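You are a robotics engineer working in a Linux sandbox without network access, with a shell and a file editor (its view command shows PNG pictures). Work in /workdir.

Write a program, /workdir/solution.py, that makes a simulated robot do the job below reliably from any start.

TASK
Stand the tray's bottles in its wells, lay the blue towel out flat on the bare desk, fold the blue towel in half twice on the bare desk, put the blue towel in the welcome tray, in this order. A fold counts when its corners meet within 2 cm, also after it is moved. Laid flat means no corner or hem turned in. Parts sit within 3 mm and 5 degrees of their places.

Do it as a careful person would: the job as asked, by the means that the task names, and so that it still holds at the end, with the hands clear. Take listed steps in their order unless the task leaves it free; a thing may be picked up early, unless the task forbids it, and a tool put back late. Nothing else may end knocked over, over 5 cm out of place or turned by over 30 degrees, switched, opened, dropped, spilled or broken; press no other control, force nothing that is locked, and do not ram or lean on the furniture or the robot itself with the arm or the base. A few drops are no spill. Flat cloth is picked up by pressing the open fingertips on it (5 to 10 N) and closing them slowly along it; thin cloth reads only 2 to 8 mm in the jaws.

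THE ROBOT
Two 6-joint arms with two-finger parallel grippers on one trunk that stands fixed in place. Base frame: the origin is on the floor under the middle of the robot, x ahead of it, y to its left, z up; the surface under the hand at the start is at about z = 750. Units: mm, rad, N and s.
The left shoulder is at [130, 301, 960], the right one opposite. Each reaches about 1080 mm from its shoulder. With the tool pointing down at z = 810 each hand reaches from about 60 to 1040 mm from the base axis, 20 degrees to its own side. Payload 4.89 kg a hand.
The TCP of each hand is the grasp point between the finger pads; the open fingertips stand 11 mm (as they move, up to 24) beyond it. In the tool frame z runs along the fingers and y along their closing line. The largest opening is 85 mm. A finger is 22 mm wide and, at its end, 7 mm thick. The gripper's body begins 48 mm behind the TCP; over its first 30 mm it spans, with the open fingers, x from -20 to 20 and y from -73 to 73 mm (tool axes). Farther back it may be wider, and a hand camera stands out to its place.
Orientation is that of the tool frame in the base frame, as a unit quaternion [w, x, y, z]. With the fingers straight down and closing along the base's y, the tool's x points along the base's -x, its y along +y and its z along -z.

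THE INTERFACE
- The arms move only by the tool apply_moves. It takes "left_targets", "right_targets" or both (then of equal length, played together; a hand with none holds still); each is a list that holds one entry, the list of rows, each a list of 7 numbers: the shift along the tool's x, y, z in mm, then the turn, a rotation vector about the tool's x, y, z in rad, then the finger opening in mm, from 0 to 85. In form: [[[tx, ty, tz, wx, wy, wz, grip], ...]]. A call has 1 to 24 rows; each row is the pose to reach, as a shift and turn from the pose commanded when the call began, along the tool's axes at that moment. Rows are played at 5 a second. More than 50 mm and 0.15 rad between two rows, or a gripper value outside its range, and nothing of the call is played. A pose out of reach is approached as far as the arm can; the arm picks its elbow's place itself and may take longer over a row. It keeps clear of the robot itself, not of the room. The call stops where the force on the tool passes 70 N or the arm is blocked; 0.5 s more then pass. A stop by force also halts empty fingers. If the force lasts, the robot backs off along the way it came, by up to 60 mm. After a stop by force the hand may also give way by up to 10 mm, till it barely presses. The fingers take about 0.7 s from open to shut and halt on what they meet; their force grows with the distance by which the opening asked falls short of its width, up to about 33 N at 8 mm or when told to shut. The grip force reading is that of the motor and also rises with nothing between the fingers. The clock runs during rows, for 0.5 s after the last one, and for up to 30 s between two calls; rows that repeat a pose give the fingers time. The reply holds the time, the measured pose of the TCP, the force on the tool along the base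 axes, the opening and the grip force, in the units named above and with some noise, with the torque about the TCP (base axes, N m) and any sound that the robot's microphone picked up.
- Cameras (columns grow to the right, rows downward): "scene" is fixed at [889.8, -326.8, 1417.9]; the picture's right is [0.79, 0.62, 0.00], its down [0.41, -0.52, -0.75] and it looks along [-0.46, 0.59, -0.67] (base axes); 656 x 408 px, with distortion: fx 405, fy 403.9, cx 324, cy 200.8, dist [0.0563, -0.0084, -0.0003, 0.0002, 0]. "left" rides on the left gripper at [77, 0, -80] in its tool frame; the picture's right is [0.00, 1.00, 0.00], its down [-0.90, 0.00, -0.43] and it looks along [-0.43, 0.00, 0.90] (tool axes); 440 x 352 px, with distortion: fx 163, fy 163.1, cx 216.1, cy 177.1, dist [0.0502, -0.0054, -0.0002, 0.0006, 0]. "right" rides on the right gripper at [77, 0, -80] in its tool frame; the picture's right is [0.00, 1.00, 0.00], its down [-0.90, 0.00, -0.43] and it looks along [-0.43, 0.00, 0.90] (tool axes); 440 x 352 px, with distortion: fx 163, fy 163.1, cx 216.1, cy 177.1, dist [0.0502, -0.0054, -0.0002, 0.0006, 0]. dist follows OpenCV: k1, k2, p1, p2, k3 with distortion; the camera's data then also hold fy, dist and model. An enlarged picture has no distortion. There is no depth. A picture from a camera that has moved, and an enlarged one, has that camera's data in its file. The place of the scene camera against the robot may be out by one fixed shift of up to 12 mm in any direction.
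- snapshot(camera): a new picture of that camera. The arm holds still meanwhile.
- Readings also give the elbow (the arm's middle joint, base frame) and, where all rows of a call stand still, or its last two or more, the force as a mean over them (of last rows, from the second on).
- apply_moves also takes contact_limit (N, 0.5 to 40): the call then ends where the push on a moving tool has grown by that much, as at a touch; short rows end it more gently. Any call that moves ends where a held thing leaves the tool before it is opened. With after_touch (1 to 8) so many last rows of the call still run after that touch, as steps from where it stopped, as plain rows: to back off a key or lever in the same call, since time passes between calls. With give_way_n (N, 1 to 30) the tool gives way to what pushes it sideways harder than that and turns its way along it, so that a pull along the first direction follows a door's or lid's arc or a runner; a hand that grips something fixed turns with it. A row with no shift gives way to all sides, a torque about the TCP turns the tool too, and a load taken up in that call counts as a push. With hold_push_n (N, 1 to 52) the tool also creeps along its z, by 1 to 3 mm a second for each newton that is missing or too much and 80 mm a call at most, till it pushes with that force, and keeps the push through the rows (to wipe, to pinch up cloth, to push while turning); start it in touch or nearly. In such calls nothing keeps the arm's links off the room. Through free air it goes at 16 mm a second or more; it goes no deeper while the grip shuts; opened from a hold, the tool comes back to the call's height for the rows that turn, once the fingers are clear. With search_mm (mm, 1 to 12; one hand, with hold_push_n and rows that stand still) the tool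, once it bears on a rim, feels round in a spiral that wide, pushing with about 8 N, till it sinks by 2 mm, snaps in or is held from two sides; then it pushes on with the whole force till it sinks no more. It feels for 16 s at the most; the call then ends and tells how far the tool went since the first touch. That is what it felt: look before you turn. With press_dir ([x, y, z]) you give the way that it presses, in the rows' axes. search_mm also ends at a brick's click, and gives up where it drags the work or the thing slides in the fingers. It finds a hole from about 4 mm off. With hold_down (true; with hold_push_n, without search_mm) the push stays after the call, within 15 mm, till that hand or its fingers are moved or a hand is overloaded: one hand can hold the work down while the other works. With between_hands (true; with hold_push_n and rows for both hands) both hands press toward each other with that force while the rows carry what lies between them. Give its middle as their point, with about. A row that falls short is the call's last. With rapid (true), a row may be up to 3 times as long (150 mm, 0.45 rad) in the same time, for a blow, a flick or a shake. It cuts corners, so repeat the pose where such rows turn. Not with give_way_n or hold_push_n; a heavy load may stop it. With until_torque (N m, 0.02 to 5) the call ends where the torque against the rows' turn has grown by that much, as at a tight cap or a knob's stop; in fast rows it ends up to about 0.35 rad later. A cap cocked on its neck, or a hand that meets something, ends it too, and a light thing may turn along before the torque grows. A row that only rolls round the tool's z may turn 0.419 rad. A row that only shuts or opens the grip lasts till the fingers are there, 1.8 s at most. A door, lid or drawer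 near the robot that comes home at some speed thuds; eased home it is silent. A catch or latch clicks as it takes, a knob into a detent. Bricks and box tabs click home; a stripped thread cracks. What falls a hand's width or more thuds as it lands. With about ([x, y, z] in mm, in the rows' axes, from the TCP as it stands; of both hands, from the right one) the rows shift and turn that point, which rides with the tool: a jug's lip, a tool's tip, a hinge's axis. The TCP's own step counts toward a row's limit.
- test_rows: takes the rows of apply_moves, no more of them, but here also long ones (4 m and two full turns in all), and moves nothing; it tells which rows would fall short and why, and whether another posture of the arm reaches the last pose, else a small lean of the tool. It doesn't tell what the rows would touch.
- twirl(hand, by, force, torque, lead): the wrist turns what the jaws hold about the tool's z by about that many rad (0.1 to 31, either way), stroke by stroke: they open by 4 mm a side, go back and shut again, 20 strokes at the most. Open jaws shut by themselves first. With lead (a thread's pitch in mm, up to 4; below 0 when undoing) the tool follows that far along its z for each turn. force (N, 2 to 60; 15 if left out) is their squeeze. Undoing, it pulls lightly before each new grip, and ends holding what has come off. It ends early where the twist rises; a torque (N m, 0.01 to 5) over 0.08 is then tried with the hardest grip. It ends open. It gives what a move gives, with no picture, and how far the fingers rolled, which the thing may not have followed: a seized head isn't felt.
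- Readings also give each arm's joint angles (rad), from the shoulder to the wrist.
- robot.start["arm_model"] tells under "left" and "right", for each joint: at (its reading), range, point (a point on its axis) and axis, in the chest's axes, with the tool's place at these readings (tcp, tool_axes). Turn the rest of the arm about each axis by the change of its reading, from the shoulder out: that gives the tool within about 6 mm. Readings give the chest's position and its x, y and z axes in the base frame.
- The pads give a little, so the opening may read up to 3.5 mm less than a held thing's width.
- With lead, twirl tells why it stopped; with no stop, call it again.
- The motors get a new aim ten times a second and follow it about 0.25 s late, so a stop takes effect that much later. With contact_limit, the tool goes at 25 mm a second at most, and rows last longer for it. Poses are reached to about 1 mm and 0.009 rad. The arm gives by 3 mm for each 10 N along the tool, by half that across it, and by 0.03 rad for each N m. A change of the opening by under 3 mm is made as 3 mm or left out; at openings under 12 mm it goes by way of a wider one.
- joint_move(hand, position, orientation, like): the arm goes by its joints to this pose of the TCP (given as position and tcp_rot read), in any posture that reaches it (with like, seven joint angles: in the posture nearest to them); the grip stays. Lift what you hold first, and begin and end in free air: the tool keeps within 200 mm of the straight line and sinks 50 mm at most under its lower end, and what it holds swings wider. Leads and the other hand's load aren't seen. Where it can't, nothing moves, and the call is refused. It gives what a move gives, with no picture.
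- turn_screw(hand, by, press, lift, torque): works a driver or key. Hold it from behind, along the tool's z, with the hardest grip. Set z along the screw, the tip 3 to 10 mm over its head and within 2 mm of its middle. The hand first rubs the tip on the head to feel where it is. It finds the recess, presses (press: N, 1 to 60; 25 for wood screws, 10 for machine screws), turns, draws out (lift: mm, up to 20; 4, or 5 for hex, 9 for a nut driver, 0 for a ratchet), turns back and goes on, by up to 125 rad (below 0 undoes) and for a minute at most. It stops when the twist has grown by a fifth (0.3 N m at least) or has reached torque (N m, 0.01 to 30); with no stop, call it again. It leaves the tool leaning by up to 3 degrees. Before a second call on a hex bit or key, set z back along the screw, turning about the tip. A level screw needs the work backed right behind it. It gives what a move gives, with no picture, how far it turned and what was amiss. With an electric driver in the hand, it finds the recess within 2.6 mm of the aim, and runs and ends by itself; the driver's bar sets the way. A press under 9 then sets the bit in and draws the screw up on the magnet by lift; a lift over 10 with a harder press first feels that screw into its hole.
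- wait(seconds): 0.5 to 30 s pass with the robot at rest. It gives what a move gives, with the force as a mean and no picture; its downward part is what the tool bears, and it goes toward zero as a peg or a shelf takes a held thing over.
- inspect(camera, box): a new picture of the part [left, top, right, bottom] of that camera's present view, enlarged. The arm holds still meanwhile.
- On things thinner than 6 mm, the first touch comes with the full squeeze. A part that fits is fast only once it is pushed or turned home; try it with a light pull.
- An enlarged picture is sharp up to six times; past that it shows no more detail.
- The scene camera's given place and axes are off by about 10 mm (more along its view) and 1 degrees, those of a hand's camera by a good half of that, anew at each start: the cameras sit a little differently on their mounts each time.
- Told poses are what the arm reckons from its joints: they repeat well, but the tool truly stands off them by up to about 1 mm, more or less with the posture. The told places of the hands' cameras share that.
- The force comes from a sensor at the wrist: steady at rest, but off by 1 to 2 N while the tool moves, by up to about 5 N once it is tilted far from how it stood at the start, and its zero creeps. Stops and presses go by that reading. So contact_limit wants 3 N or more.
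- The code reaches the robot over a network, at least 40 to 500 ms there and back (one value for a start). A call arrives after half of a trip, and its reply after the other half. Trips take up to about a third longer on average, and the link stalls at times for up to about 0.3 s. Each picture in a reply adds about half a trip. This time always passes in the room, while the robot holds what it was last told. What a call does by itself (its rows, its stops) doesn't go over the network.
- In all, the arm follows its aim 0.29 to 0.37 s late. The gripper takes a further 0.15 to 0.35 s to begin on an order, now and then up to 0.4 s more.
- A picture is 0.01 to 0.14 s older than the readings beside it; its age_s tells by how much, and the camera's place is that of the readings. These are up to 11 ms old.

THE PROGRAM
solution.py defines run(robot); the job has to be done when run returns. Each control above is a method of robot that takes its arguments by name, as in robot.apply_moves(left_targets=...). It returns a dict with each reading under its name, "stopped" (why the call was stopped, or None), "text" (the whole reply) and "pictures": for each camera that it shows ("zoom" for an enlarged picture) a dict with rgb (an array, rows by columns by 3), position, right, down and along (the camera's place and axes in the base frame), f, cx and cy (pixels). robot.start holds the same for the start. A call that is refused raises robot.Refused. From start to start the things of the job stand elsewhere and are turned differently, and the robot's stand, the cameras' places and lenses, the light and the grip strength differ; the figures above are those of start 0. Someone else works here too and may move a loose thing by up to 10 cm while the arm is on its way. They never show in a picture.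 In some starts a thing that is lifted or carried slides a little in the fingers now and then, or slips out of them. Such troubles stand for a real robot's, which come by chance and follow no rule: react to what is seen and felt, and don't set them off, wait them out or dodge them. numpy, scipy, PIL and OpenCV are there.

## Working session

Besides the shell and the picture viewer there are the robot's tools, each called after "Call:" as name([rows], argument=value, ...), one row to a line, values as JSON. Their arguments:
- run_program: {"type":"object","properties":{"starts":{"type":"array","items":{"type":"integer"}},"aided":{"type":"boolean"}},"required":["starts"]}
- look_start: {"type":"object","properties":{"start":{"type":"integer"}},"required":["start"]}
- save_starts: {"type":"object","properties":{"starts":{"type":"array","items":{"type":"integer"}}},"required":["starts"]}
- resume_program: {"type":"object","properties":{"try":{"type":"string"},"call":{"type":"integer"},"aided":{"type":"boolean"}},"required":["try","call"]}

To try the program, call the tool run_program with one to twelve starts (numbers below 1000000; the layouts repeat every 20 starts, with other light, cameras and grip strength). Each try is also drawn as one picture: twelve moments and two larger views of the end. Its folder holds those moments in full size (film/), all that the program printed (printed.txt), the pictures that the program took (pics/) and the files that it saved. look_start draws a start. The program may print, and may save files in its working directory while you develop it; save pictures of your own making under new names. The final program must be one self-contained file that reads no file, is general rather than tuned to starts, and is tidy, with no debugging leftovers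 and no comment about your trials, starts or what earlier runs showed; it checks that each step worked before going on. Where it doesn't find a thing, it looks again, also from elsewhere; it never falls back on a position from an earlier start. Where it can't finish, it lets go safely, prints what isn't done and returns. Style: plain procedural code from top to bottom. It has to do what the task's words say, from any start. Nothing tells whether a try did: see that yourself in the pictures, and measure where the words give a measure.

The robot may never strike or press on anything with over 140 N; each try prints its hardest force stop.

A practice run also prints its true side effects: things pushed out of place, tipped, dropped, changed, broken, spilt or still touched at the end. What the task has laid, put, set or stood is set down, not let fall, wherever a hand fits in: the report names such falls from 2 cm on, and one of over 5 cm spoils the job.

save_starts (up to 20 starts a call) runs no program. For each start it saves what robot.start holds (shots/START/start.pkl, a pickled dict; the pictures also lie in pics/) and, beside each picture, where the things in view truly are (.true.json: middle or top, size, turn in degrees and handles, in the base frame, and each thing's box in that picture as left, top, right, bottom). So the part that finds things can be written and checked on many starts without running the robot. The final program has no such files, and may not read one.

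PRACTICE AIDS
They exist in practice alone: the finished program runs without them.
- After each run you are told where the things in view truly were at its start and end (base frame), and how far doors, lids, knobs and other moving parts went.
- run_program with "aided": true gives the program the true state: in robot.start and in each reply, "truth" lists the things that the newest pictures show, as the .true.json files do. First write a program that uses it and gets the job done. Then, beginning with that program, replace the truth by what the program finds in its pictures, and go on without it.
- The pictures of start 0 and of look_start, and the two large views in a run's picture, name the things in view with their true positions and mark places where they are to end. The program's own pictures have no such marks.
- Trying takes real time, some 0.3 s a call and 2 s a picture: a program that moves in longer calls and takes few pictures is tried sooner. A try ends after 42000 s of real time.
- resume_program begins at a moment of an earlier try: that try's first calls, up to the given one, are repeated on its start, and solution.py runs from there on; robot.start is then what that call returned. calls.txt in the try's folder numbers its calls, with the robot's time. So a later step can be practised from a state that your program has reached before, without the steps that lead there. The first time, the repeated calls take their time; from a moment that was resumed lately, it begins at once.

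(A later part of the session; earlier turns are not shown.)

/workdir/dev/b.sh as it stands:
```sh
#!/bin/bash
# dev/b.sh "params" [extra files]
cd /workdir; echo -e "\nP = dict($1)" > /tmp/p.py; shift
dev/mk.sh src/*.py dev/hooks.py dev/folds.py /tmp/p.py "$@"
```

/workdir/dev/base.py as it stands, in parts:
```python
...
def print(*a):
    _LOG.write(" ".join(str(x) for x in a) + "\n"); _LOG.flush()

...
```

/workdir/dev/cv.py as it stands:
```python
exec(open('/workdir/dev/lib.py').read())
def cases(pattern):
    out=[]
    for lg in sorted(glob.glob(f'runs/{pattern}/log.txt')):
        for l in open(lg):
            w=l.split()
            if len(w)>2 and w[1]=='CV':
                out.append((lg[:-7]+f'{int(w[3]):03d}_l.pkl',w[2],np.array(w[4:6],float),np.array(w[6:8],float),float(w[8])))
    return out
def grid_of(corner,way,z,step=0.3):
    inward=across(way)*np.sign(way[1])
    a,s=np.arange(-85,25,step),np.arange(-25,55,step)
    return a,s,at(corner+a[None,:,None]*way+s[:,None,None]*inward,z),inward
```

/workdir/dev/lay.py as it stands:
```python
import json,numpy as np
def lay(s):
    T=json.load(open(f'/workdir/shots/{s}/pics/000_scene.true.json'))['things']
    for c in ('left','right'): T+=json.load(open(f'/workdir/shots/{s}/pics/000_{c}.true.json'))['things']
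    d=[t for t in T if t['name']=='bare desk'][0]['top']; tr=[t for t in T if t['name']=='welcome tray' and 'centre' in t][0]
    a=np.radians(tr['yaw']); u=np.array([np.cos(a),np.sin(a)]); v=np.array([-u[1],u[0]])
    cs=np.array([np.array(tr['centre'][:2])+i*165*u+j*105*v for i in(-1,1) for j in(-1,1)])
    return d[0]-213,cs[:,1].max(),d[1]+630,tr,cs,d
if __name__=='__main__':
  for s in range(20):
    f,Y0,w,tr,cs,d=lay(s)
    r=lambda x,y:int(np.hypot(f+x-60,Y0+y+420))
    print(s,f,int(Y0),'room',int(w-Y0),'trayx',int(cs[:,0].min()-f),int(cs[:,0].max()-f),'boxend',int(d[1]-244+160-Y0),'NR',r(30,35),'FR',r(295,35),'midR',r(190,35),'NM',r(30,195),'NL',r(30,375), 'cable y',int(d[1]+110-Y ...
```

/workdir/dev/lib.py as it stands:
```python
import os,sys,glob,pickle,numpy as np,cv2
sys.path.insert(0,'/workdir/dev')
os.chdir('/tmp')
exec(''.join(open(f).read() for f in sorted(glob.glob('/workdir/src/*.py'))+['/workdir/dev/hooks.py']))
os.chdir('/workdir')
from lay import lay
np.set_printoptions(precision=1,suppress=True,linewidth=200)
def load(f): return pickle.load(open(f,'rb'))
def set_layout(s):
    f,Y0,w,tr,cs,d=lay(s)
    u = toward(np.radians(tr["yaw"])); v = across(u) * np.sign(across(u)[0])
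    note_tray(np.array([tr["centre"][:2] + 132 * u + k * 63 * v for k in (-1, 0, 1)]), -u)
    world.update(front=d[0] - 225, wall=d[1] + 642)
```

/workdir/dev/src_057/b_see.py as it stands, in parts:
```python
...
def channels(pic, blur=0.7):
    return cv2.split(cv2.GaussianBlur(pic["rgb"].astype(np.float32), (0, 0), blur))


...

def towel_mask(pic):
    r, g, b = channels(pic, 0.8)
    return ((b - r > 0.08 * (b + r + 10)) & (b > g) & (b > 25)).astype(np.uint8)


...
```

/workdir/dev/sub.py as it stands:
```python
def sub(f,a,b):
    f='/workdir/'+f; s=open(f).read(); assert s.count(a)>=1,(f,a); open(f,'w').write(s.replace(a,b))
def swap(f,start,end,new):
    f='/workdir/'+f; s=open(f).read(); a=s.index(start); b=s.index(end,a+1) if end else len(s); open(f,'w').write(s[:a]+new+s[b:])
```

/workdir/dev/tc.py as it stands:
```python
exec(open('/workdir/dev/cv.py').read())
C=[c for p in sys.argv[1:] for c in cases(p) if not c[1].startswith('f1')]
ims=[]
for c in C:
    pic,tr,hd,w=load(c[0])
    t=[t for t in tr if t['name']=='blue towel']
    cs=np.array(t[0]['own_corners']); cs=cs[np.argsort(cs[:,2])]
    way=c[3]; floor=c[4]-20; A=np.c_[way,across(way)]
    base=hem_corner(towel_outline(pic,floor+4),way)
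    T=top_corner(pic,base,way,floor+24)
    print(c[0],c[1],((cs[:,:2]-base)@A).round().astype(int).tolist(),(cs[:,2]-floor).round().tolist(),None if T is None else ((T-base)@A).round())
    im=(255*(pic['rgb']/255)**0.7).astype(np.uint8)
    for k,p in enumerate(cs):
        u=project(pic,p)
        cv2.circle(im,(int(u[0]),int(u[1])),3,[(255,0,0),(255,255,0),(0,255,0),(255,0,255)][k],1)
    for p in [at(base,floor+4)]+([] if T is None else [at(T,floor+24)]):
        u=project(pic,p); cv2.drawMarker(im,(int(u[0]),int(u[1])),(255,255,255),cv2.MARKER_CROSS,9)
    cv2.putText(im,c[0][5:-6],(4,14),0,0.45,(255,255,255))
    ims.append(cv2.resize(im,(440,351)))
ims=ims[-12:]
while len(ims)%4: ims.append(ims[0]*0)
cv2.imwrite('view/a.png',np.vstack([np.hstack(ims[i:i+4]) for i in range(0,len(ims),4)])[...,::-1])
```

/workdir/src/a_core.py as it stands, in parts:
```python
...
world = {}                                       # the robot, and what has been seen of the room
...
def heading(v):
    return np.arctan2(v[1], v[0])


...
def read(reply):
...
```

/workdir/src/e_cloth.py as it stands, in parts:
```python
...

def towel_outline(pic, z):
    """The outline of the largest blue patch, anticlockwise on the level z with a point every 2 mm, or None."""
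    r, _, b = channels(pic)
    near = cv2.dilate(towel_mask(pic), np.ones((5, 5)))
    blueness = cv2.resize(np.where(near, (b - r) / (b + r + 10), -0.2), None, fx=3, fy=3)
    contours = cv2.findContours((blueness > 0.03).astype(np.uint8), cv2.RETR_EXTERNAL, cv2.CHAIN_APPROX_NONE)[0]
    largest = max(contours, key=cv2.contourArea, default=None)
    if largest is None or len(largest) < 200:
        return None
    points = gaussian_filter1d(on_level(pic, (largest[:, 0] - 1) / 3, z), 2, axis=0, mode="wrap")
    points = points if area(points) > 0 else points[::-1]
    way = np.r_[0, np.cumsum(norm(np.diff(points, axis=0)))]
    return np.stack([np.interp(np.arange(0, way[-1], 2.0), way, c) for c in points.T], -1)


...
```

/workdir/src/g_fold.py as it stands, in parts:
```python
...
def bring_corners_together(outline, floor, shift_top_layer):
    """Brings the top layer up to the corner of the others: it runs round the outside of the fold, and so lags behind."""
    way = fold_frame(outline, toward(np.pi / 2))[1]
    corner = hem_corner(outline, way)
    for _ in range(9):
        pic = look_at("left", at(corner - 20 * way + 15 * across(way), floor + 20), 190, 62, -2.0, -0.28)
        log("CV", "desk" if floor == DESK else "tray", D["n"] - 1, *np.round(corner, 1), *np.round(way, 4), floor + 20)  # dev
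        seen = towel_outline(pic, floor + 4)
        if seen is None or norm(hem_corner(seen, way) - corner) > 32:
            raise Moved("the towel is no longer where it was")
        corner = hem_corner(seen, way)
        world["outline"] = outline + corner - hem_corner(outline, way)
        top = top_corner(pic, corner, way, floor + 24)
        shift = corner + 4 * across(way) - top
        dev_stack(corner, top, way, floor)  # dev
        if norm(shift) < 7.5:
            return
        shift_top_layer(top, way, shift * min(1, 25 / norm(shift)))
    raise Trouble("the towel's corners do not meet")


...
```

View /workdir/view/a.png

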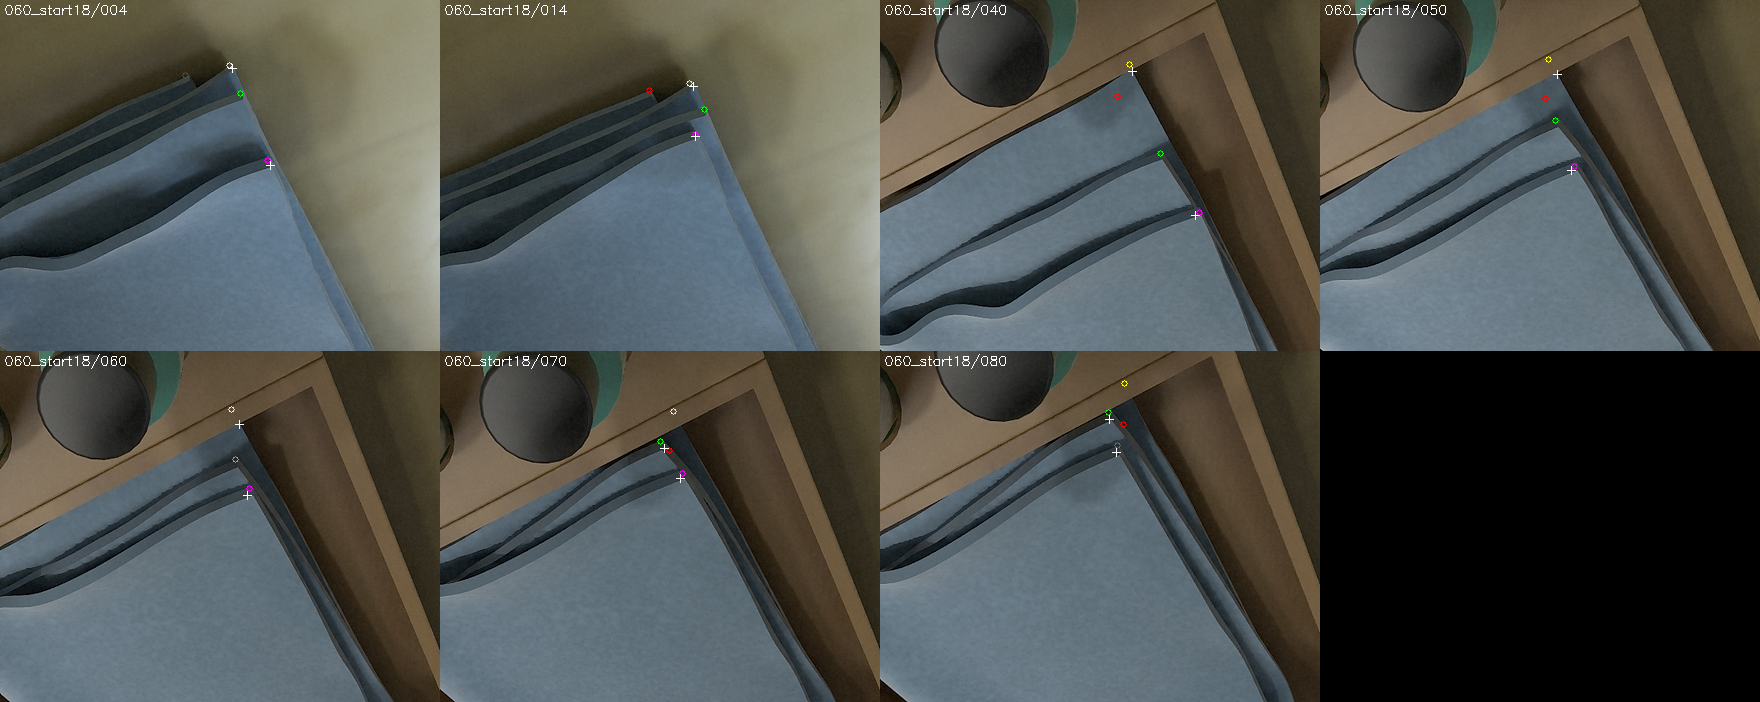

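```bash
cd /workdir && cat > /tmp/e.py <<'E'
exec(open('/workdir/dev/sub.py').read())
sub('src/e_cloth.py','''    contours = cv2.findContours((blueness > 0.03).astype(np.uint8), cv2.RETR_EXTERNAL, cv2.CHAIN_APPROX_NONE)[0]
''','''    hem = 2 * int(3.5 * pic["f"] / (pic["position"][2] - z)) + 1
    blue = cv2.morphologyEx((blueness > 0.03).astype(np.uint8), cv2.MORPH_CLOSE, np.ones((hem, hem)))
    contours = cv2.findContours(blue, cv2.RETR_EXTERNAL, cv2.CHAIN_APPROX_NONE)[0]
''')
E
python3 /tmp/e.py;  python3 dev/tc.py '060*'; dev/b.sh "f1=1, impatience=3"; python3 - <<'E'
exec(open('/workdir/dev/lib.py').read())
for s in range(20):
    set_layout(s); t=world['tray']; print(s, t['middle'].round(), round(np.degrees(heading(t['axis']))), round(world['front']), round(world['tray_end']), round(world['wall']-world['tray_end']))
E
```

```text
runs/060_start18/004_l.pkl desk [[4, 15], [1, 1], [-2, -1], [-23, -2]] [3.0, 3.0, 19.0, 26.0] [-26.  -2.]
runs/060_start18/014_l.pkl desk [[4, 14], [1, 1], [-2, -2], [-6, 3]] [3.0, 4.0, 19.0, 24.0] [-6.  3.]
runs/060_start18/040_l.pkl tray [[-6, 7], [3, -1], [-25, 2], [-49, -2]] [3.0, 7.0, 17.0, 23.0] [-49.  -1.]
runs/060_start18/050_l.pkl tray [[-6, 8], [7, 0], [-7, 5], [-22, 6]] [3.0, 7.0, 19.0, 24.0] [-23.   7.]
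runs/060_start18/060_l.pkl tray [[-6, 8], [6, 0], [-4, 3], [-12, 3]] [3.0, 6.0, 19.0, 25.0] [-14.   5.]
runs/060_start18/070_l.pkl tray [[-2, -1], [11, -9], [10, -4], [0, -6]] [3.0, 6.0, 21.0, 26.0] [-3. -4.]
runs/060_start18/080_l.pkl tray [[3, 5], [16, -2], [15, 5], [7, 6]] [3.0, 6.0, 20.0, 25.0] [5. 7.]
built
0 [592. 103.] 94 440 275 661
1 [497. 210.] 86 340 382 554
2 [623. 103.] 87 490 273 663
3 [647.   2.] 86 490 174 662
4 [575.  53.] 91 440 220 666
5 [583. 102.] 88 440 271 665
6 [629. 148.] 96 490 323 663
7 [584. 155.] 89 440 322 664
8 [587.   2.] 88 440 171 665
9 [634. 104.] 95 490 278 658
10 [641.  37.] 86 490 209 577
11 [497. -68.] 86 340 104 682
12 [568. 104.] 89 440 271 665
13 [517.  40.] 90 390 205 681
14 [607.  49.] 93 440 219 667
15 [552.  70.] 87 390 240 596
16 [627.   4.] 92 490 173 663
17 [580. 159.] -86 440 373 563
18 [558.  -6.] -87 390 207 629
19 [532. 152.] 87 390 322 664
```

```bash
cd /workdir && python3 - <<'E'
exec(open('/workdir/dev/lib.py').read())
ims=[]
for n in ('014','070','080'):
    pic=load(f'runs/060_start18/{n}_l.pkl')[0]
    m=towel_mask(pic); im=pic['rgb'].copy(); im[m>0,0]=160; ims.append(im)
pic=load('runs/060_start18/070_l.pkl')[0]
r,g,b=channels(pic)
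for p in [(85,238),(95,238),(105,245),(130,255),(250,200)]: print(p,r[p],g[p],b[p])
cv2.imwrite('view/a.png',np.hstack(ims)[...,::-1])
E
```

```text
(85, 238) 12.369665 16.12998 19.946115
(95, 238) 10.088187 14.612174 16.408472
(105, 245) 9.442652 13.843786 16.168924
(130, 255) 28.265654 29.175884 27.316162
(250, 200) 64.07334 79.896736 90.23664
```

View /workdir/view/a.png

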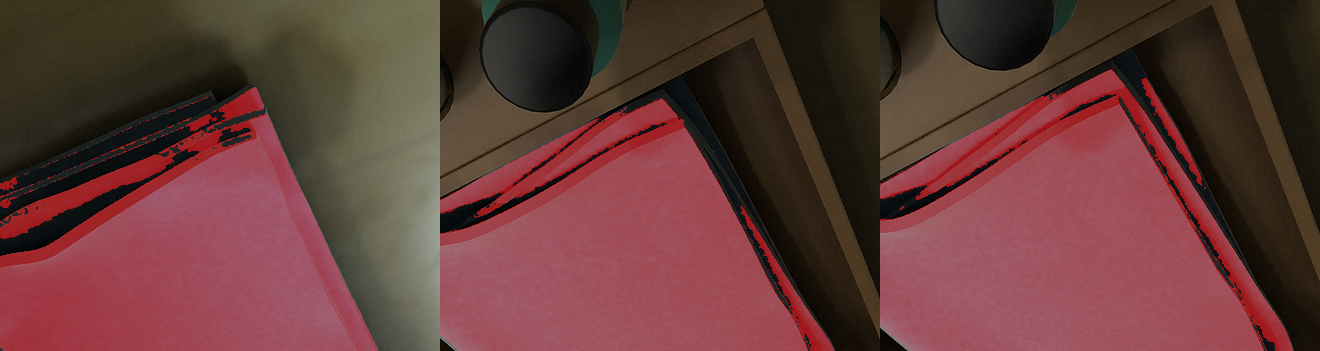

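```bash
cd /workdir && cat > /tmp/e.py <<'E'
exec(open('/workdir/dev/sub.py').read())
sub('src/b_see.py','def towel_mask(pic):','def towel_mask(pic, darkest=25):')
sub('src/b_see.py','(b > 25))','(b > darkest))')
sub('src/e_cloth.py','def towel_outline(pic, z):','def towel_outline(pic, z, darkest=25):')
sub('src/e_cloth.py','cv2.dilate(towel_mask(pic), np','cv2.dilate(towel_mask(pic, darkest), np')
sub('src/g_fold.py','towel_outline(pic, floor + 4)','towel_outline(pic, floor + 4, 8)')
sub('dev/tc.py','towel_outline(pic,floor+4)','towel_outline(pic,floor+4,8)')
E
python3 /tmp/e.py;  python3 dev/tc.py '060*'; dev/b.sh "f1=1, impatience=3"
```

```text
runs/060_start18/004_l.pkl desk [[4, 15], [1, 1], [-2, -1], [-23, -2]] [3.0, 3.0, 19.0, 26.0] [-26.  -2.]
runs/060_start18/014_l.pkl desk [[4, 14], [2, 1], [-1, -2], [-6, 3]] [3.0, 4.0, 19.0, 24.0] [-6.  3.]
runs/060_start18/040_l.pkl tray [[-6, 8], [4, -1], [-24, 2], [-48, -1]] [3.0, 7.0, 17.0, 23.0] [-48.   0.]
runs/060_start18/050_l.pkl tray [[-6, 7], [6, -1], [-7, 4], [-22, 5]] [3.0, 7.0, 19.0, 24.0] [-24.   7.]
runs/060_start18/060_l.pkl tray [[-6, 8], [6, 0], [-4, 3], [-12, 3]] [3.0, 6.0, 19.0, 25.0] [-14.   5.]
runs/060_start18/070_l.pkl tray [[-6, 7], [6, -1], [6, 4], [-4, 2]] [3.0, 6.0, 21.0, 26.0] [-7.  4.]
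runs/060_start18/080_l.pkl tray [[-6, 6], [6, -1], [6, 5], [-2, 7]] [3.0, 6.0, 20.0, 25.0] [-5.  8.]
built
```

Call:
run_program(starts=[0,1,17,10], aided=true)

```text
start 0: the program ran to its end; ended at 547 s after 236 calls; force stops 0; side effects: none; picture: runs/061_start0/film.png
truly, at the start (base frame, mm): welcome tray middle [592.0, 103.0, 764.0], turned -86.0 degrees; mouthwash bottle middle [565.0, 206.0, 798.0], turned -86.0 degrees; mouthwash bottle middle [615.0, 138.0, 798.0], turned -86.0 degrees; mouthwash bottle middle [580.0, 63.0, 798.0], turned -86.0 degrees; blue towel middle [641.0, 472.0, 771.0], its own corners [[656.0, 516.0, 753.0], [717.0, 399.0, 753.0], [638.0, 362.0, 753.0], [549.0, 562.0, 753.0]], 29% lying open; bare desk top [665.0, 294.0, 750.0], turned -90.0 degrees; welcome tray top [590.0, 136.0, 756.0], turned -86.0 degrees; white box middle [863.0, 50.0, 825.0], turned -93.0 degrees
truly, at the end (base frame, mm): welcome tray middle [592.0, 103.0, 764.0], turned -86.0 degrees; mouthwash bottle middle [538.0, -34.0, 798.0], turned -80.0 degrees; mouthwash bottle middle [602.0, -29.0, 798.0], turned -82.0 degrees; mouthwash bottle middle [666.0, -24.0, 798.0], turned -93.0 degrees; blue towel middle [591.0, 149.0, 769.0], its own corners [[651.0, 244.0, 759.0], [651.0, 248.0, 783.0], [652.0, 254.0, 774.0], [654.0, 255.0, 764.0]], 26% lying open; bare desk top [665.0, 294.0, 750.0], turned -90.0 degrees; welcome tray top [590.0, 136.0, 756.0], turned -86.0 degrees; white box middle [863.0, 50.0, 825.0], turned -93.0 degrees
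Done.

start 1: the program ran to its end; ended at 827 s after 413 calls; force stops 0; side effects: wel towel on the floor; picture: runs/061_start1/film.png
truly, at the start (base frame, mm): welcome tray middle [497.0, 210.0, 764.0], turned -94.0 degrees; mouthwash bottle middle [485.0, 316.0, 798.0], turned -94.0 degrees; mouthwash bottle middle [525.0, 241.0, 798.0], turned -94.0 degrees; mouthwash bottle middle [479.0, 172.0, 798.0], turned -94.0 degrees; blue towel middle [519.0, 466.0, 772.0], its own corners [[527.0, 509.0, 753.0], [595.0, 401.0, 753.0], [514.0, 347.0, 790.0], [412.0, 546.0, 753.0]], 30% lying open; bare desk top [565.0, 294.0, 750.0], turned -90.0 degrees; welcome tray top [500.0, 243.0, 756.0], turned -94.0 degrees; white box middle [763.0, 50.0, 825.0], turned -93.0 degrees
truly, at the end (base frame, mm): welcome tray middle [497.0, 210.0, 764.0], turned -94.0 degrees; mouthwash bottle middle [423.0, 83.0, 798.0], turned -102.0 degrees; mouthwash bottle middle [488.0, 78.0, 798.0], turned -88.0 degrees; mouthwash bottle middle [551.0, 73.0, 798.0], turned -101.0 degrees; blue towel middle [312.0, 750.0, 14.0], its own corners [[283.0, 557.0, 5.0], [282.0, 782.0, 3.0], [279.0, 874.0, 3.0], [433.0, 674.0, 9.0]], 42% lying open; bare desk top [565.0, 294.0, 750.0], turned -90.0 degrees; welcome tray top [500.0, 243.0, 756.0], turned -94.0 degrees
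Setback: the towel does not lie flat
Setback: the towel was not found
Not done: lay the towel out flat, fold the towel twice, put the towel in the tray

start 17: the program ran to its end; ended at 822 s after 353 calls; force stops 0; side effects: none; picture: runs/061_start17/film.png
truly, at the start (base frame, mm): welcome tray middle [580.0, 159.0, 764.0], turned 94.0 degrees; mouthwash bottle middle [607.0, 55.0, 798.0], turned 94.0 degrees; mouthwash bottle middle [557.0, 124.0, 798.0], turned 94.0 degrees; mouthwash bottle middle [592.0, 199.0, 798.0], turned 94.0 degrees; blue towel middle [618.0, 460.0, 771.0], its own corners [[625.0, 508.0, 753.0], [696.0, 398.0, 753.0], [622.0, 340.0, 755.0], [516.0, 547.0, 753.0]], 29% lying open; bare desk top [665.0, 294.0, 750.0], turned -90.0 degrees; welcome tray top [582.0, 126.0, 756.0], turned 94.0 degrees; white box middle [863.0, 50.0, 825.0], turned -93.0 degrees
truly, at the end (base frame, mm): welcome tray middle [580.0, 158.0, 764.0], turned 94.0 degrees; mouthwash bottle middle [507.0, 285.0, 798.0], turned 98.0 degrees; mouthwash bottle middle [570.0, 290.0, 798.0], turned 99.0 degrees; mouthwash bottle middle [634.0, 295.0, 798.0], turned 85.0 degrees; blue towel middle [576.0, 141.0, 770.0], its own corners [[643.0, 242.0, 764.0], [630.0, 244.0, 772.0], [636.0, 237.0, 777.0], [645.0, 232.0, 760.0]], 25% lying open; bare desk top [665.0, 294.0, 750.0], turned -90.0 degrees; welcome tray top [582.0, 126.0, 756.0], turned 94.0 degrees; white box middle [863.0, 50.0, 825.0], turned -93.0 degrees
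Done.

start 10: the program ran to its end; ended at 477 s after 226 calls; force stops 0; side effects: none; picture: runs/061_start10/film.png
truly, at the start (base frame, mm): welcome tray middle [641.0, 37.0, 764.0], turned -94.0 degrees; mouthwash bottle middle [628.0, 143.0, 798.0], turned -94.0 degrees; mouthwash bottle middle [668.0, 68.0, 798.0], turned -94.0 degrees; mouthwash bottle middle [623.0, -1.0, 798.0], turned -94.0 degrees; blue towel middle [680.0, 340.0, 770.0], its own corners [[684.0, 387.0, 753.0], [760.0, 283.0, 753.0], [686.0, 214.0, 756.0], [574.0, 422.0, 753.0]], 30% lying open; bare desk top [715.0, 144.0, 750.0], turned -90.0 degrees; welcome tray top [643.0, 70.0, 756.0], turned -94.0 degrees; white box middle [912.0, -100.0, 825.0], turned -93.0 degrees
truly, at the end (base frame, mm): welcome tray middle [641.0, 37.0, 764.0], turned -94.0 degrees; mouthwash bottle middle [568.0, -91.0, 798.0], turned -99.0 degrees; mouthwash bottle middle [632.0, -95.0, 798.0], turned -101.0 degrees; mouthwash bottle middle [695.0, -99.0, 798.0], turned -100.0 degrees; blue towel middle [638.0, 87.0, 769.0], its own corners [[711.0, 173.0, 759.0], [688.0, 190.0, 779.0], [714.0, 171.0, 771.0], [717.0, 181.0, 763.0]], 27% lying open; bare desk top [715.0, 144.0, 750.0], turned -90.0 degrees; welcome tray top [643.0, 70.0, 756.0], turned -94.0 degrees; white box middle [912.0, -100.0, 825.0], turned -93.0 degrees
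Done.
```

```bash
cd /workdir; for s in 0 17 10; do echo "## $s"; sed -n '/=== lay_out/,$p' runs/061_start$s/log.txt | grep -v " still \| survey \| CV \| leans \| touch \| taut\|flat?" | sed 's/sides \[[^]]*\] //; s/ r\[.*o=85.[01]//' | cut -c1-150 | grep -v "pinch.*r\["; done
```

```text
## 0
155 === lay_out_flat 83
163 spread False 35 [[198,117],[122,301]] stalls 0
229 lag [6]
234 spread True 958 [[52,383],[106,21]] stalls 0
285 lag [5]
290 === first_fold 127
298 lag [1, 5]
341 === second_fold 144
350 FOLD1 call 147 len 399 widths [149, 148, 148] area 0.499 top-bottom [-1, -2] [-3, -7] z [3, 4, 8, 9]
364 size [404. 158.] 1.0
377 pinch l[153,69,779]o=8.8
383 lag [4]
384 hold l[153,368,796]o=8.3
388 === even_out_on_desk 161
391 FOLD2 call 163 len 200 widths [149, 146, 152] area 0.246 along [-8, -4, -1, 13] across [-3, 5, 1, -2] XY 21 3D 33 z [4, 8, 18, 30]
391 size [208. 152.] 0.98
396 STACK [-21, 7] true [[6, 7], [2, -1], [0, 3], [-15, 6]] z [4, 8, 18, 30] XY 21 3D 33
412 top layer l[164,367,792]o=4.5 [-0.4, 1.7, 2.0]
427 STACK [-6, 1] true [[5, 6], [2, 0], [1, 3], [-4, 1]] z [4, 8, 17, 27] XY 10 3D 25
427 === stand_bottles 175
436 tray [162,-304] loose  empty 0 wellerr [ 1.8 -1.9] | z798 t0 w1 | z798 t0 w1 | z798 t0 w2
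436 === put_in_tray 178
443 FOLD2 call 181 len 194 widths [151, 148, 152] area 0.242 along [-4, -1, 0, 5] across [-4, 3, 0, 2] XY 10 3D 25 z [4, 8, 17, 27]
443 size [202. 152.] 0.97
455 fold gripped l[146,227,788]o=9.1 open 0.25 top 791 [[204,417,754],[210,404,777],[208,413,767],[211,415,758]] SPREAD 27
468 === stand_bottles 193
476 tray [162,-304] loose  empty 0 wellerr [ 1.8 -1.5] | z798 t0 w1 | z798 t0 w1 | z798 t0 w2
476 === even_out_in_tray 196
484 TRAY call 199 len 210 widths [152, 146, 151] area 0.259 along [-12, -12, 4, 20] across [-3, 2, -2, 2] XY 33 3D 40 z [10, 15, 22, 33]
484 in tray [[107.0, 73.0], [-94.0, 69.0], [-103.0, -69.0], [103.0, -70.0]]
484 size [214. 153.] 1.03
489 STACK [-32, 2] true [[3, 5], [2, 0], [-13, 4], [-30, 0]] z [4, 9, 16, 27] XY 33 3D 40
502 STACK [-15, 7] true [[-5, 3], [2, -2], [-10, 4], [-13, 7]] z [3, 9, 15, 27] XY 17 3D 26
515 STACK [-12, 8] true [[-5, 3], [3, -2], [-8, 3], [-10, 6]] z [3, 9, 15, 25] XY 16 3D 23
528 STACK [-10, 4] true [[-5, 3], [3, -1], [-1, 1], [-8, 3]] z [3, 9, 17, 27] XY 11 3D 24
540 STACK [-6, 2] true [[-8, 2], [2, -2], [2, 0], [-4, 2]] z [3, 8, 18, 27] XY 11 3D 24
545 TRAY call 235 len 200 widths [149, 147, 152] area 0.248 along [6, -5, -4, 2] across [-2, 2, 0, -1] XY 11 3D 24 z [9, 14, 24, 33]
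545 in tray [[112.0, 79.0], [-81.0, 69.0], [-85.0, -70.0], [117.0, -71.0]]
545 size [202. 152.] 0.99
## 17
144 === lay_out_flat 83
151 spread False 79 [[181,-5],[92,185]] stalls 0
212 lag [5]
218 drag [[239,63],[140,55]]
239 spread False 111 [[86,212],[135,5]] stalls 0
302 lag [5]
308 drag [[325,26],[140,55]]
336 drag [[64,166],[133,311]]
363 spread False 158 [[98,86],[120,333]] stalls 0
388 lag [4]
418 spread False 209 [[239,59],[67,383]] stalls 0
449 lag [4]
477 drag [[302,410],[110,459]]
481 trouble the towel is no longer where it was l[279,395,848]o=44.4 r[-40,-973,1060]o=85.2
488 drag [[303,411],[110,458]]
491 trouble the towel is no longer where it was l[281,393,847]o=44.4 r[-40,-972,1060]o=50.4
498 spread False 161 [[66,137],[292,414]] stalls 0
516 lag [4]
529 lag [5]
557 lag [4]
562 === first_fold 245
603 === second_fold 261
610 lag [4]
614 FOLD1 call 265 len 396 widths [149, 146, 152] area 0.495 top-bottom [5, -7] [0, -13] z [3, 5, 9, 13]
628 size [398. 156.] 0.99
645 lag [5]
647 hold l[151,364,796]o=7.6 r[-37,-974,1057]o=85.2
651 === even_out_on_desk 279
653 FOLD2 call 281 len 200 widths [151, 149, 150] area 0.249 along [-4, -5, -3, 12] across [-8, 4, 5, -2] XY 18 3D 28 z [5, 10, 20, 27]
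653 size [204. 151.] 1.0
658 STACK [-16, 7] true [[5, 11], [5, -1], [3, -2], [-12, 6]] z [5, 10, 20, 27] XY 18 3D 28
669 top layer l[160,367,791]o=2.8 r[-37,-974,1057]o=85.2 [0.5, 0.5, 0.9]
683 STACK [-9, 0] true [[3, 12], [3, -1], [2, 0], [-5, 0]] z [3, 7, 16, 26] XY 15 3D 27
694 top layer l[167,380,792]o=12.0 r[-37,-974,1057]o=85.2 [0.2, 0.9, -0.2]
708 STACK [-2, 3] true [[2, 13], [3, -1], [10, 4], [-1, 2]] z [3, 7, 15, 22] XY 14 3D 22
708 === stand_bottles 303
717 tray [130,-83] loose  empty 0 wellerr [-0.8  0.8] | z798 t0 w1 | z798 t0 w1 | z798 t0 w0
717 === put_in_tray 306
722 lag [4]
725 FOLD2 call 310 len 199 widths [149, 149, 150] area 0.248 along [1, 1, -6, 5] across [-9, 5, 1, 2] XY 14 3D 22 z [3, 7, 15, 22]
725 size [202. 150.] 0.99
736 fold gripped l[143,228,788]o=8.0 r[-44,-972,1060]o=85.2 open 0.25 top 793 [[208,418,757],[203,425,765],[206,412,772],[194,417,753]] SPREAD 23
750 === stand_bottles 322
760 tray [130,-83] loose  empty 0 wellerr [-0.7  0.5] | z798 t0 w1 | z798 t0 w1 | z798 t0 w1
760 === even_out_in_tray 325
768 TRAY call 328 len 208 widths [154, 148, 134] area 0.247 along [-6, -7, -6, 19] across [-1, 3, -8, 7] XY 29 3D 30 z [10, 16, 23, 25]
768 in tray [[-106.0, -75.0], [89.0, -65.0], [99.0, 58.0], [-100.0, 70.0]]
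768 size [208. 154.] 0.99
772 STACK [-20, -6] true [[3, 3], [4, -1], [3, 10], [-22, -5]] z [4, 10, 17, 19] XY 29 3D 30
794 STACK [-10, -1] true [[-6, -3], [4, -1], [7, 11], [-10, 0]] z [4, 8, 16, 21] XY 21 3D 23
816 STACK [-1, 6] true [[-7, -3], [3, -2], [6, 11], [-1, 6]] z [4, 8, 16, 21] XY 19 3D 23
821 TRAY call 352 len 199 widths [159, 148, 143] area 0.248 along [8, -3, -6, 1] across [6, 5, -8, -3] XY 19 3D 23 z [10, 14, 22, 27]
821 in tray [[-111.0, -95.0], [80.0, -73.0], [82.0, 60.0], [-109.0, 64.0]]
821 size [201. 159.] 0.99
## 10
142 === lay_out_flat 82
149 spread False 75 [[193,31],[98,228]] stalls 0
177 lag [4]
212 spread True 957 [[55,384],[116,19]] stalls 0
259 === first_fold 125
286 lag [4]
298 === second_fold 142
307 FOLD1 call 145 len 400 widths [142, 152, 149] area 0.500 top-bottom [-1, -4] [-1, -8] z [3, 3, 7, 9]
320 size [405. 157.] 1.0
332 pinch l[147,69,780]o=8.0
337 lag [4]
339 hold l[155,367,796]o=7.7
343 === even_out_on_desk 159
345 FOLD2 call 161 len 198 widths [148, 149, 153] area 0.248 along [-7, -6, 0, 13] across [-5, 3, 3, -1] XY 20 3D 31 z [4, 7, 17, 27]
345 size [202. 153.] 0.99
350 STACK [-21, 5] true [[4, 7], [3, -1], [-3, -1], [-16, 4]] z [4, 7, 17, 27] XY 20 3D 31
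365 top layer l[166,367,792]o=5.1 [0.9, 1.4, 2.3]
379 STACK [-7, 2] true [[4, 8], [3, 0], [-3, 0], [-5, 2]] z [3, 7, 16, 25] XY 11 3D 25
379 === stand_bottles 173
388 tray [141,-303] loose  empty 0 wellerr [-0.2 -2.7] | z798 t0 w1 | z798 t0 w0 | z798 t0 w0
388 === put_in_tray 176
394 FOLD2 call 179 len 195 widths [149, 151, 153] area 0.245 along [-4, -3, 3, 5] across [-6, 2, 2, 1] XY 11 3D 25 z [3, 7, 16, 25]
394 size [201. 153.] 0.98
405 fold gripped l[144,228,788]o=8.8 open 0.24 top 792 [[202,419,753],[209,404,775],[210,412,767],[210,418,757]] SPREAD 28
417 === stand_bottles 191
425 tray [141,-303] loose [[142,-276]] empty 0 wellerr [-0.1 -2.2] | z798 t0 w1 | z798 t0 w0 | z798 t0 w0
425 === even_out_in_tray 194
434 TRAY call 197 len 213 widths [152, 149, 153] area 0.265 along [-13, -13, 7, 20] across [-4, 3, 0, 1] XY 33 3D 40 z [9, 13, 22, 32]
434 in tray [[-99.0, -70.0], [109.0, -70.0], [109.0, 77.0], [-93.0, 71.0]]
434 size [218. 153.] 1.06
438 STACK [-33, 2] true [[3, 6], [3, -1], [-17, 2], [-30, 1]] z [3, 7, 16, 26] XY 33 3D 40
450 STACK [-18, 5] true [[-4, 6], [3, 0], [-14, 1], [-14, 3]] z [3, 7, 15, 27] XY 17 3D 27
461 STACK [-8, 0] true [[-5, 5], [2, 0], [-11, 0], [7, 16]] z [3, 7, 15, 27] XY 23 3D 29
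472 STACK [-4, 2] true [[-5, 5], [3, 0], [-7, 2], [11, 29]] z [3, 7, 15, 23] XY 32 3D 35
476 TRAY call 225 len 203 widths [162, 153, 155] area 0.261 along [6, -2, 8, -12] across [3, 10, 6, -19] XY 32 3D 35 z [9, 13, 21, 29]
476 in tray [[114.0, 94.0], [-81.0, 71.0], [-66.0, -74.0], [115.0, -67.0]]
476 size [204. 162.] 1.04
```

```bash
cd /workdir && sed -n '/=== lay_out/,$p' runs/061_start1/log.txt | grep -v " still \|flat?" | cut -c1-170 | head -90
```

```text
132 === lay_out_flat 81
140 survey 37 open 0.3 top 823 [[186,129,753],[254,21,753],[173,-33,790],[71,166,753]]
140 spread False 112 [[173,-33],[83,180]] stalls 0
146 lag [2, 5]
162 pinch l[83,179,782]o=7.1 r[173,-33,797]o=42.4
174 pinch l[83,179,783]o=7.1 r[173,-33,782]o=1.7
186 taut 230 l[90,356,1090]o=6.7 r[87,34,1088]o=1.7 open 0.12 top 1100 [[83,390,796],[94,20,821],[86,34,1092],[84,420,1064]]
187 lag [262, 261]
189 SHORT l[19,355,1090]o=6.7 r[20,36,1089]o=1.7 t: 188.6 | left_position: [359.2, 735.3, 1090.1] | left_tcp_rot: [0.0, -0.706, 0.708, -0.001] | left_force: [-0.7, -0.9, 
189 trouble a hand fell short l[19,355,1090]o=6.7 r[20,36,1089]o=1.7
206 survey 36 open 0.31 top 797 [[189,415,753],[186,20,753],[209,37,774],[212,421,786]] PAIRS 41
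206 spread True 1117 [[239,34],[236,396]] stalls 0
225 pinch l[236,396,791]o=4.4 r[240,25,800]o=35.9
232 lag [4]
233 pinch l[236,396,791]o=4.4 r[240,25,783]o=9.7
240 STOP stopped in row 9 (left hand): the held thing left the tool; the commanded pose is now the measured one l[91,437,1090]o=0.0 r[87,34,1088]o=8.8
241 taut 361 l[91,433,1090]o=0.0 r[87,34,1089]o=8.8 open 0.1 top 1084 [[32,29,753],[113,15,1026],[72,43,1057],[81,122,753]]
241 trouble the towel slipped out of the jaws l[91,433,1090]o=0.0 r[87,34,1089]o=8.8
250 lag [0, 5]
260 survey 26 open 0.21 top 822 [[33,40,769],[255,47,753],[167,27,793],[86,125,778]]
260 draw out
264 trouble the towel is no longer where it was l[59,31,846]o=44.3 r[61,-980,1060]o=85.3
272 survey 26 open 0.21 top 822 [[33,40,769],[255,47,753],[167,27,793],[86,125,778]]
272 draw out
276 trouble the towel is no longer where it was l[59,31,847]o=44.7 r[61,-980,1060]o=50.4
283 survey 26 open 0.21 top 822 [[33,40,769],[255,47,753],[167,27,793],[86,125,778]]
283 draw out
287 trouble the towel is no longer where it was l[59,30,848]o=44.7 r[61,-980,1060]o=50.4
294 survey 26 open 0.21 top 822 [[33,40,769],[255,47,753],[167,27,793],[86,125,778]]
294 draw out
298 trouble the towel is no longer where it was l[57,32,847]o=44.1 r[61,-980,1060]o=50.4
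306 survey 26 open 0.21 top 822 [[33,40,769],[255,47,753],[167,27,793],[86,125,778]]
306 draw out
310 trouble the towel is no longer where it was l[58,31,846]o=43.7 r[61,-980,1060]o=50.4
317 survey 26 open 0.21 top 822 [[33,40,769],[255,47,753],[167,27,793],[86,125,778]]
317 draw out
321 trouble the towel is no longer where it was l[57,32,847]o=44.1 r[61,-980,1060]o=50.4
328 survey 26 open 0.21 top 822 [[33,40,769],[255,47,753],[167,27,793],[86,125,778]]
328 draw out
332 trouble the towel is no longer where it was l[57,32,848]o=44.7 r[61,-980,1060]o=50.4
340 survey 26 open 0.21 top 822 [[33,40,769],[255,47,753],[167,27,793],[86,125,778]]
340 draw out
344 trouble the towel is no longer where it was l[58,31,848]o=44.3 r[61,-980,1060]o=50.4
351 survey 26 open 0.21 top 822 [[33,40,769],[255,47,753],[167,27,793],[86,125,778]]
351 draw out
355 trouble the towel is no longer where it was l[59,32,846]o=44.3 r[61,-980,1060]o=50.4
362 survey 26 open 0.21 top 822 [[33,40,769],[255,47,753],[167,27,793],[86,125,778]]
362 draw out
366 trouble the towel is no longer where it was l[60,30,847]o=44.3 r[61,-980,1060]o=50.4
373 survey 26 open 0.21 top 822 [[33,40,769],[255,47,753],[167,27,793],[86,125,778]]
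373 draw out
377 trouble the towel is no longer where it was l[61,30,847]o=44.1 r[61,-980,1060]o=50.4
384 survey 26 open 0.21 top 822 [[33,40,769],[255,47,753],[167,27,793],[86,125,778]]
384 draw out
388 trouble the towel is no longer where it was l[56,32,847]o=44.1 r[61,-980,1060]o=50.4
396 survey 26 open 0.21 top 822 [[33,40,769],[255,47,753],[167,27,793],[86,125,778]]
396 draw out
400 trouble the towel is no longer where it was l[57,31,848]o=44.1 r[61,-980,1060]o=50.4
407 survey 26 open 0.21 top 822 [[33,40,769],[255,47,753],[167,27,793],[86,125,778]]
407 draw out
411 trouble the towel is no longer where it was l[59,31,847]o=44.1 r[61,-980,1060]o=50.4
418 survey 26 open 0.21 top 822 [[33,40,769],[255,47,753],[167,27,793],[86,125,778]]
418 draw out
422 trouble the towel is no longer where it was l[60,31,847]o=44.1 r[61,-980,1060]o=50.4
430 survey 26 open 0.21 top 822 [[33,40,769],[255,47,753],[167,27,793],[86,125,778]]
430 draw out
434 trouble the towel is no longer where it was l[56,31,848]o=44.1 r[61,-980,1060]o=50.4
441 survey 26 open 0.21 top 822 [[33,40,769],[255,47,753],[167,27,793],[86,125,778]]
441 draw out
445 trouble the towel is no longer where it was l[59,32,846]o=44.3 r[61,-980,1060]o=50.4
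452 survey 26 open 0.21 top 822 [[33,40,769],[255,47,753],[167,27,793],[86,125,778]]
452 draw out
456 trouble the towel is no longer where it was l[59,31,847]o=44.3 r[61,-980,1060]o=50.4
463 survey 26 open 0.21 top 822 [[33,40,769],[255,47,753],[167,27,793],[86,125,778]]
463 draw out
467 trouble the towel is no longer where it was l[59,32,847]o=44.1 r[61,-980,1060]o=50.4
474 survey 26 open 0.21 top 822 [[33,40,769],[255,47,753],[167,27,793],[86,125,778]]
474 draw out
478 trouble the towel is no longer where it was l[56,33,847]o=44.1 r[61,-980,1060]o=50.4
486 survey 26 open 0.21 top 822 [[33,40,769],[255,47,753],[167,27,793],[86,125,778]]
486 draw out
490 trouble the towel is no longer where it was l[58,30,848]o=44.1 r[61,-980,1060]o=50.4
497 survey 26 open 0.21 top 822 [[33,40,769],[255,47,753],[167,27,793],[86,125,778]]
497 draw out
501 trouble the towel is no longer where it was l[58,32,846]o=44.1 r[61,-980,1060]o=50.4
508 survey 26 open 0.21 top 822 [[33,40,769],[255,47,753],[167,27,793],[86,125,778]]
508 draw out
512 trouble the towel is no longer where it was l[58,31,848]o=44.3 r[61,-980,1060]o=50.4
520 survey 26 open 0.21 top 822 [[33,40,769],[255,47,753],[167,27,793],[86,125,778]]
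520 draw out
```

```bash
cd /workdir && python3 dev/tc.py '061_start17' '061_start10' >/dev/null; grep SHORT runs/061_start1/log.txt | head -2; grep -n "" runs/061_start1/calls.txt | sed -n '100,104p'; sed -n '/^520 draw/,$p' runs/061_start1/log.txt | grep -v " still \|flat?\|no longer\|draw out\|survey 26" | cut -c1-170 | head -50
```

```text
189 SHORT l[19,355,1090]o=6.7 r[20,36,1089]o=1.7 t: 188.6 | left_position: [359.2, 735.3, 1090.1] | left_tcp_rot: [0.0, -0.706, 0.708, -0.001] | left_force: [-0.7, -0.9, -0.5] | left_mean force: [-0.85, -1.06, -0.29] | left_wrist_torque: [0.07, -0.11, 0.0] | left_opening: 6.7 | left_gripper_force: 12.8 | left_joint angles: [-1.126, -0.178, 0.0, 1.868, 1.688, 1.569, 0.443] | left_elbow: [34.0, 348.9, 1377.8] | right_position: [360.6, 415.6, 1089.4] | right_tcp_rot: [-0.056, 0.701, 0.7, 0.121] | right_force: [1.2, 0.8, -1.6] | right_mean force: [1.17, 0.62, -1.7] | right_w
711 SHORT l[20,377,1091]o=7.6 r[24,37,1089]o=4.4 t: 711.2 | left_position: [360.6, 756.9, 1090.6] | left_tcp_rot: [0.001, 0.707, -0.707, -0.001] | left_force: [0.3, -3.0, -0.5] | left_mean force: [0.34, -3.05, -0.64] | left_wrist_torque: [0.06, 0.04, 0.03] | left_opening: 7.6 | left_gripper_force: 18.1 | left_joint angles: [-1.143, -0.136, 0.0, 1.831, 1.695, 1.573, 0.428] | left_elbow: [41.9, 364.1, 1380.9] | right_position: [364.6, 416.9, 1089.1] | right_tcp_rot: [-0.055, 0.699, 0.702, 0.124] | right_force: [1.4, 2.5, -1.1] | right_mean force: [1.53, 2.24, -1.01] | righ
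100:100 188.6 s wait
101:101 193.4 s apply_moves
102:102 195.5 s apply_moves
103:103 197.4 s apply_moves
104:104 202.9 s apply_moves
639 SETBACK the towel does not lie flat l[58,31,930]o=50.0 r[61,-980,1060]o=50.4
642 === lay_out_flat 331
645 drag [[258,148],[110,301]]
655 pinch l[244,123,797]o=4.4 r[61,-980,1060]o=50.4
665 survey 29 open 0.24 top 815 [[95,64,753],[238,185,756],[73,196,758],[51,129,780]]
665 spread False 122 [[116,80],[96,289]] stalls 0
681 pinch l[97,289,784]o=8.0 r[117,74,799]o=42.4
693 lag [4]
695 pinch l[97,289,784]o=8.0 r[117,73,781]o=4.4
708 taut 218 l[90,377,1090]o=7.6 r[87,35,1088]o=4.0 open 0.17 top 1092 [[88,28,1060],[117,302,843],[108,287,1025],[62,231,908]]
710 lag [262, 262]
711 SHORT l[20,377,1091]o=7.6 r[24,37,1089]o=4.4 t: 711.2 | left_position: [360.6, 756.9, 1090.6] | left_tcp_rot: [0.001, 0.707, -0.707, -0.001] | left_force: [0.3, -3.0,
711 trouble a hand fell short l[20,377,1091]o=7.6 r[24,37,1089]o=4.4
730 survey 38 open 0.32 top 811 [[198,56,753],[268,308,753],[283,288,763],[196,240,753]]
730 spread False 69 [[204,81],[225,390]] stalls 0
747 pinch l[226,390,779]o=10.1 r[204,71,800]o=42.0
760 lag [5]
762 pinch l[226,390,780]o=10.1 r[204,71,777]o=6.1
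772 taut 308 l[90,416,1090]o=9.2 r[86,36,1088]o=4.8 open 0.16 top 1116 [[86,23,1077],[113,380,984],[125,319,1048],[105,263,943]]
774 lag [261, 261]
775 SHORT l[17,416,1091]o=9.2 r[24,38,1089]o=4.8 t: 774.9 | left_position: [357.3, 796.3, 1090.7] | left_tcp_rot: [0.001, 0.708, -0.706, 0.0] | left_force: [0.1, -2.8, -0
775 trouble a hand fell short l[17,416,1091]o=9.2 r[24,38,1089]o=4.8
776 lag [356, 345]
777 SHORT l[17,416,1096]o=9.2 r[24,38,1089]o=4.8 t: 777.0 | left_position: [357.4, 796.3, 1095.7] | left_tcp_rot: [0.001, 0.708, -0.706, 0.0] | left_force: [-1.3, -2.5, -
789 survey None open 0.42 top 43 [[-58,177,5],[-59,402,3],[-62,494,3],[92,294,9]]
792 survey None open 0.42 top 43 [[-58,177,5],[-59,402,3],[-62,494,3],[92,294,9]]
795 survey None open 0.42 top 43 [[-58,177,5],[-59,402,3],[-62,494,3],[92,294,9]]
801 survey None open 0.42 top 43 [[-58,177,5],[-59,402,3],[-62,494,3],[92,294,9]]
808 survey None open 0.42 top 43 [[-58,177,5],[-59,402,3],[-62,494,3],[92,294,9]]
811 survey None open 0.42 top 43 [[-58,177,5],[-59,402,3],[-62,494,3],[92,294,9]]
817 survey None open 0.42 top 43 [[-58,177,5],[-59,402,3],[-62,494,3],[92,294,9]]
823 survey None open 0.42 top 43 [[-58,177,5],[-59,402,3],[-62,494,3],[92,294,9]]
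823 SETBACK the towel was not found l[231,-101,1150]o=85.3 r[60,-981,1061]o=85.3
```

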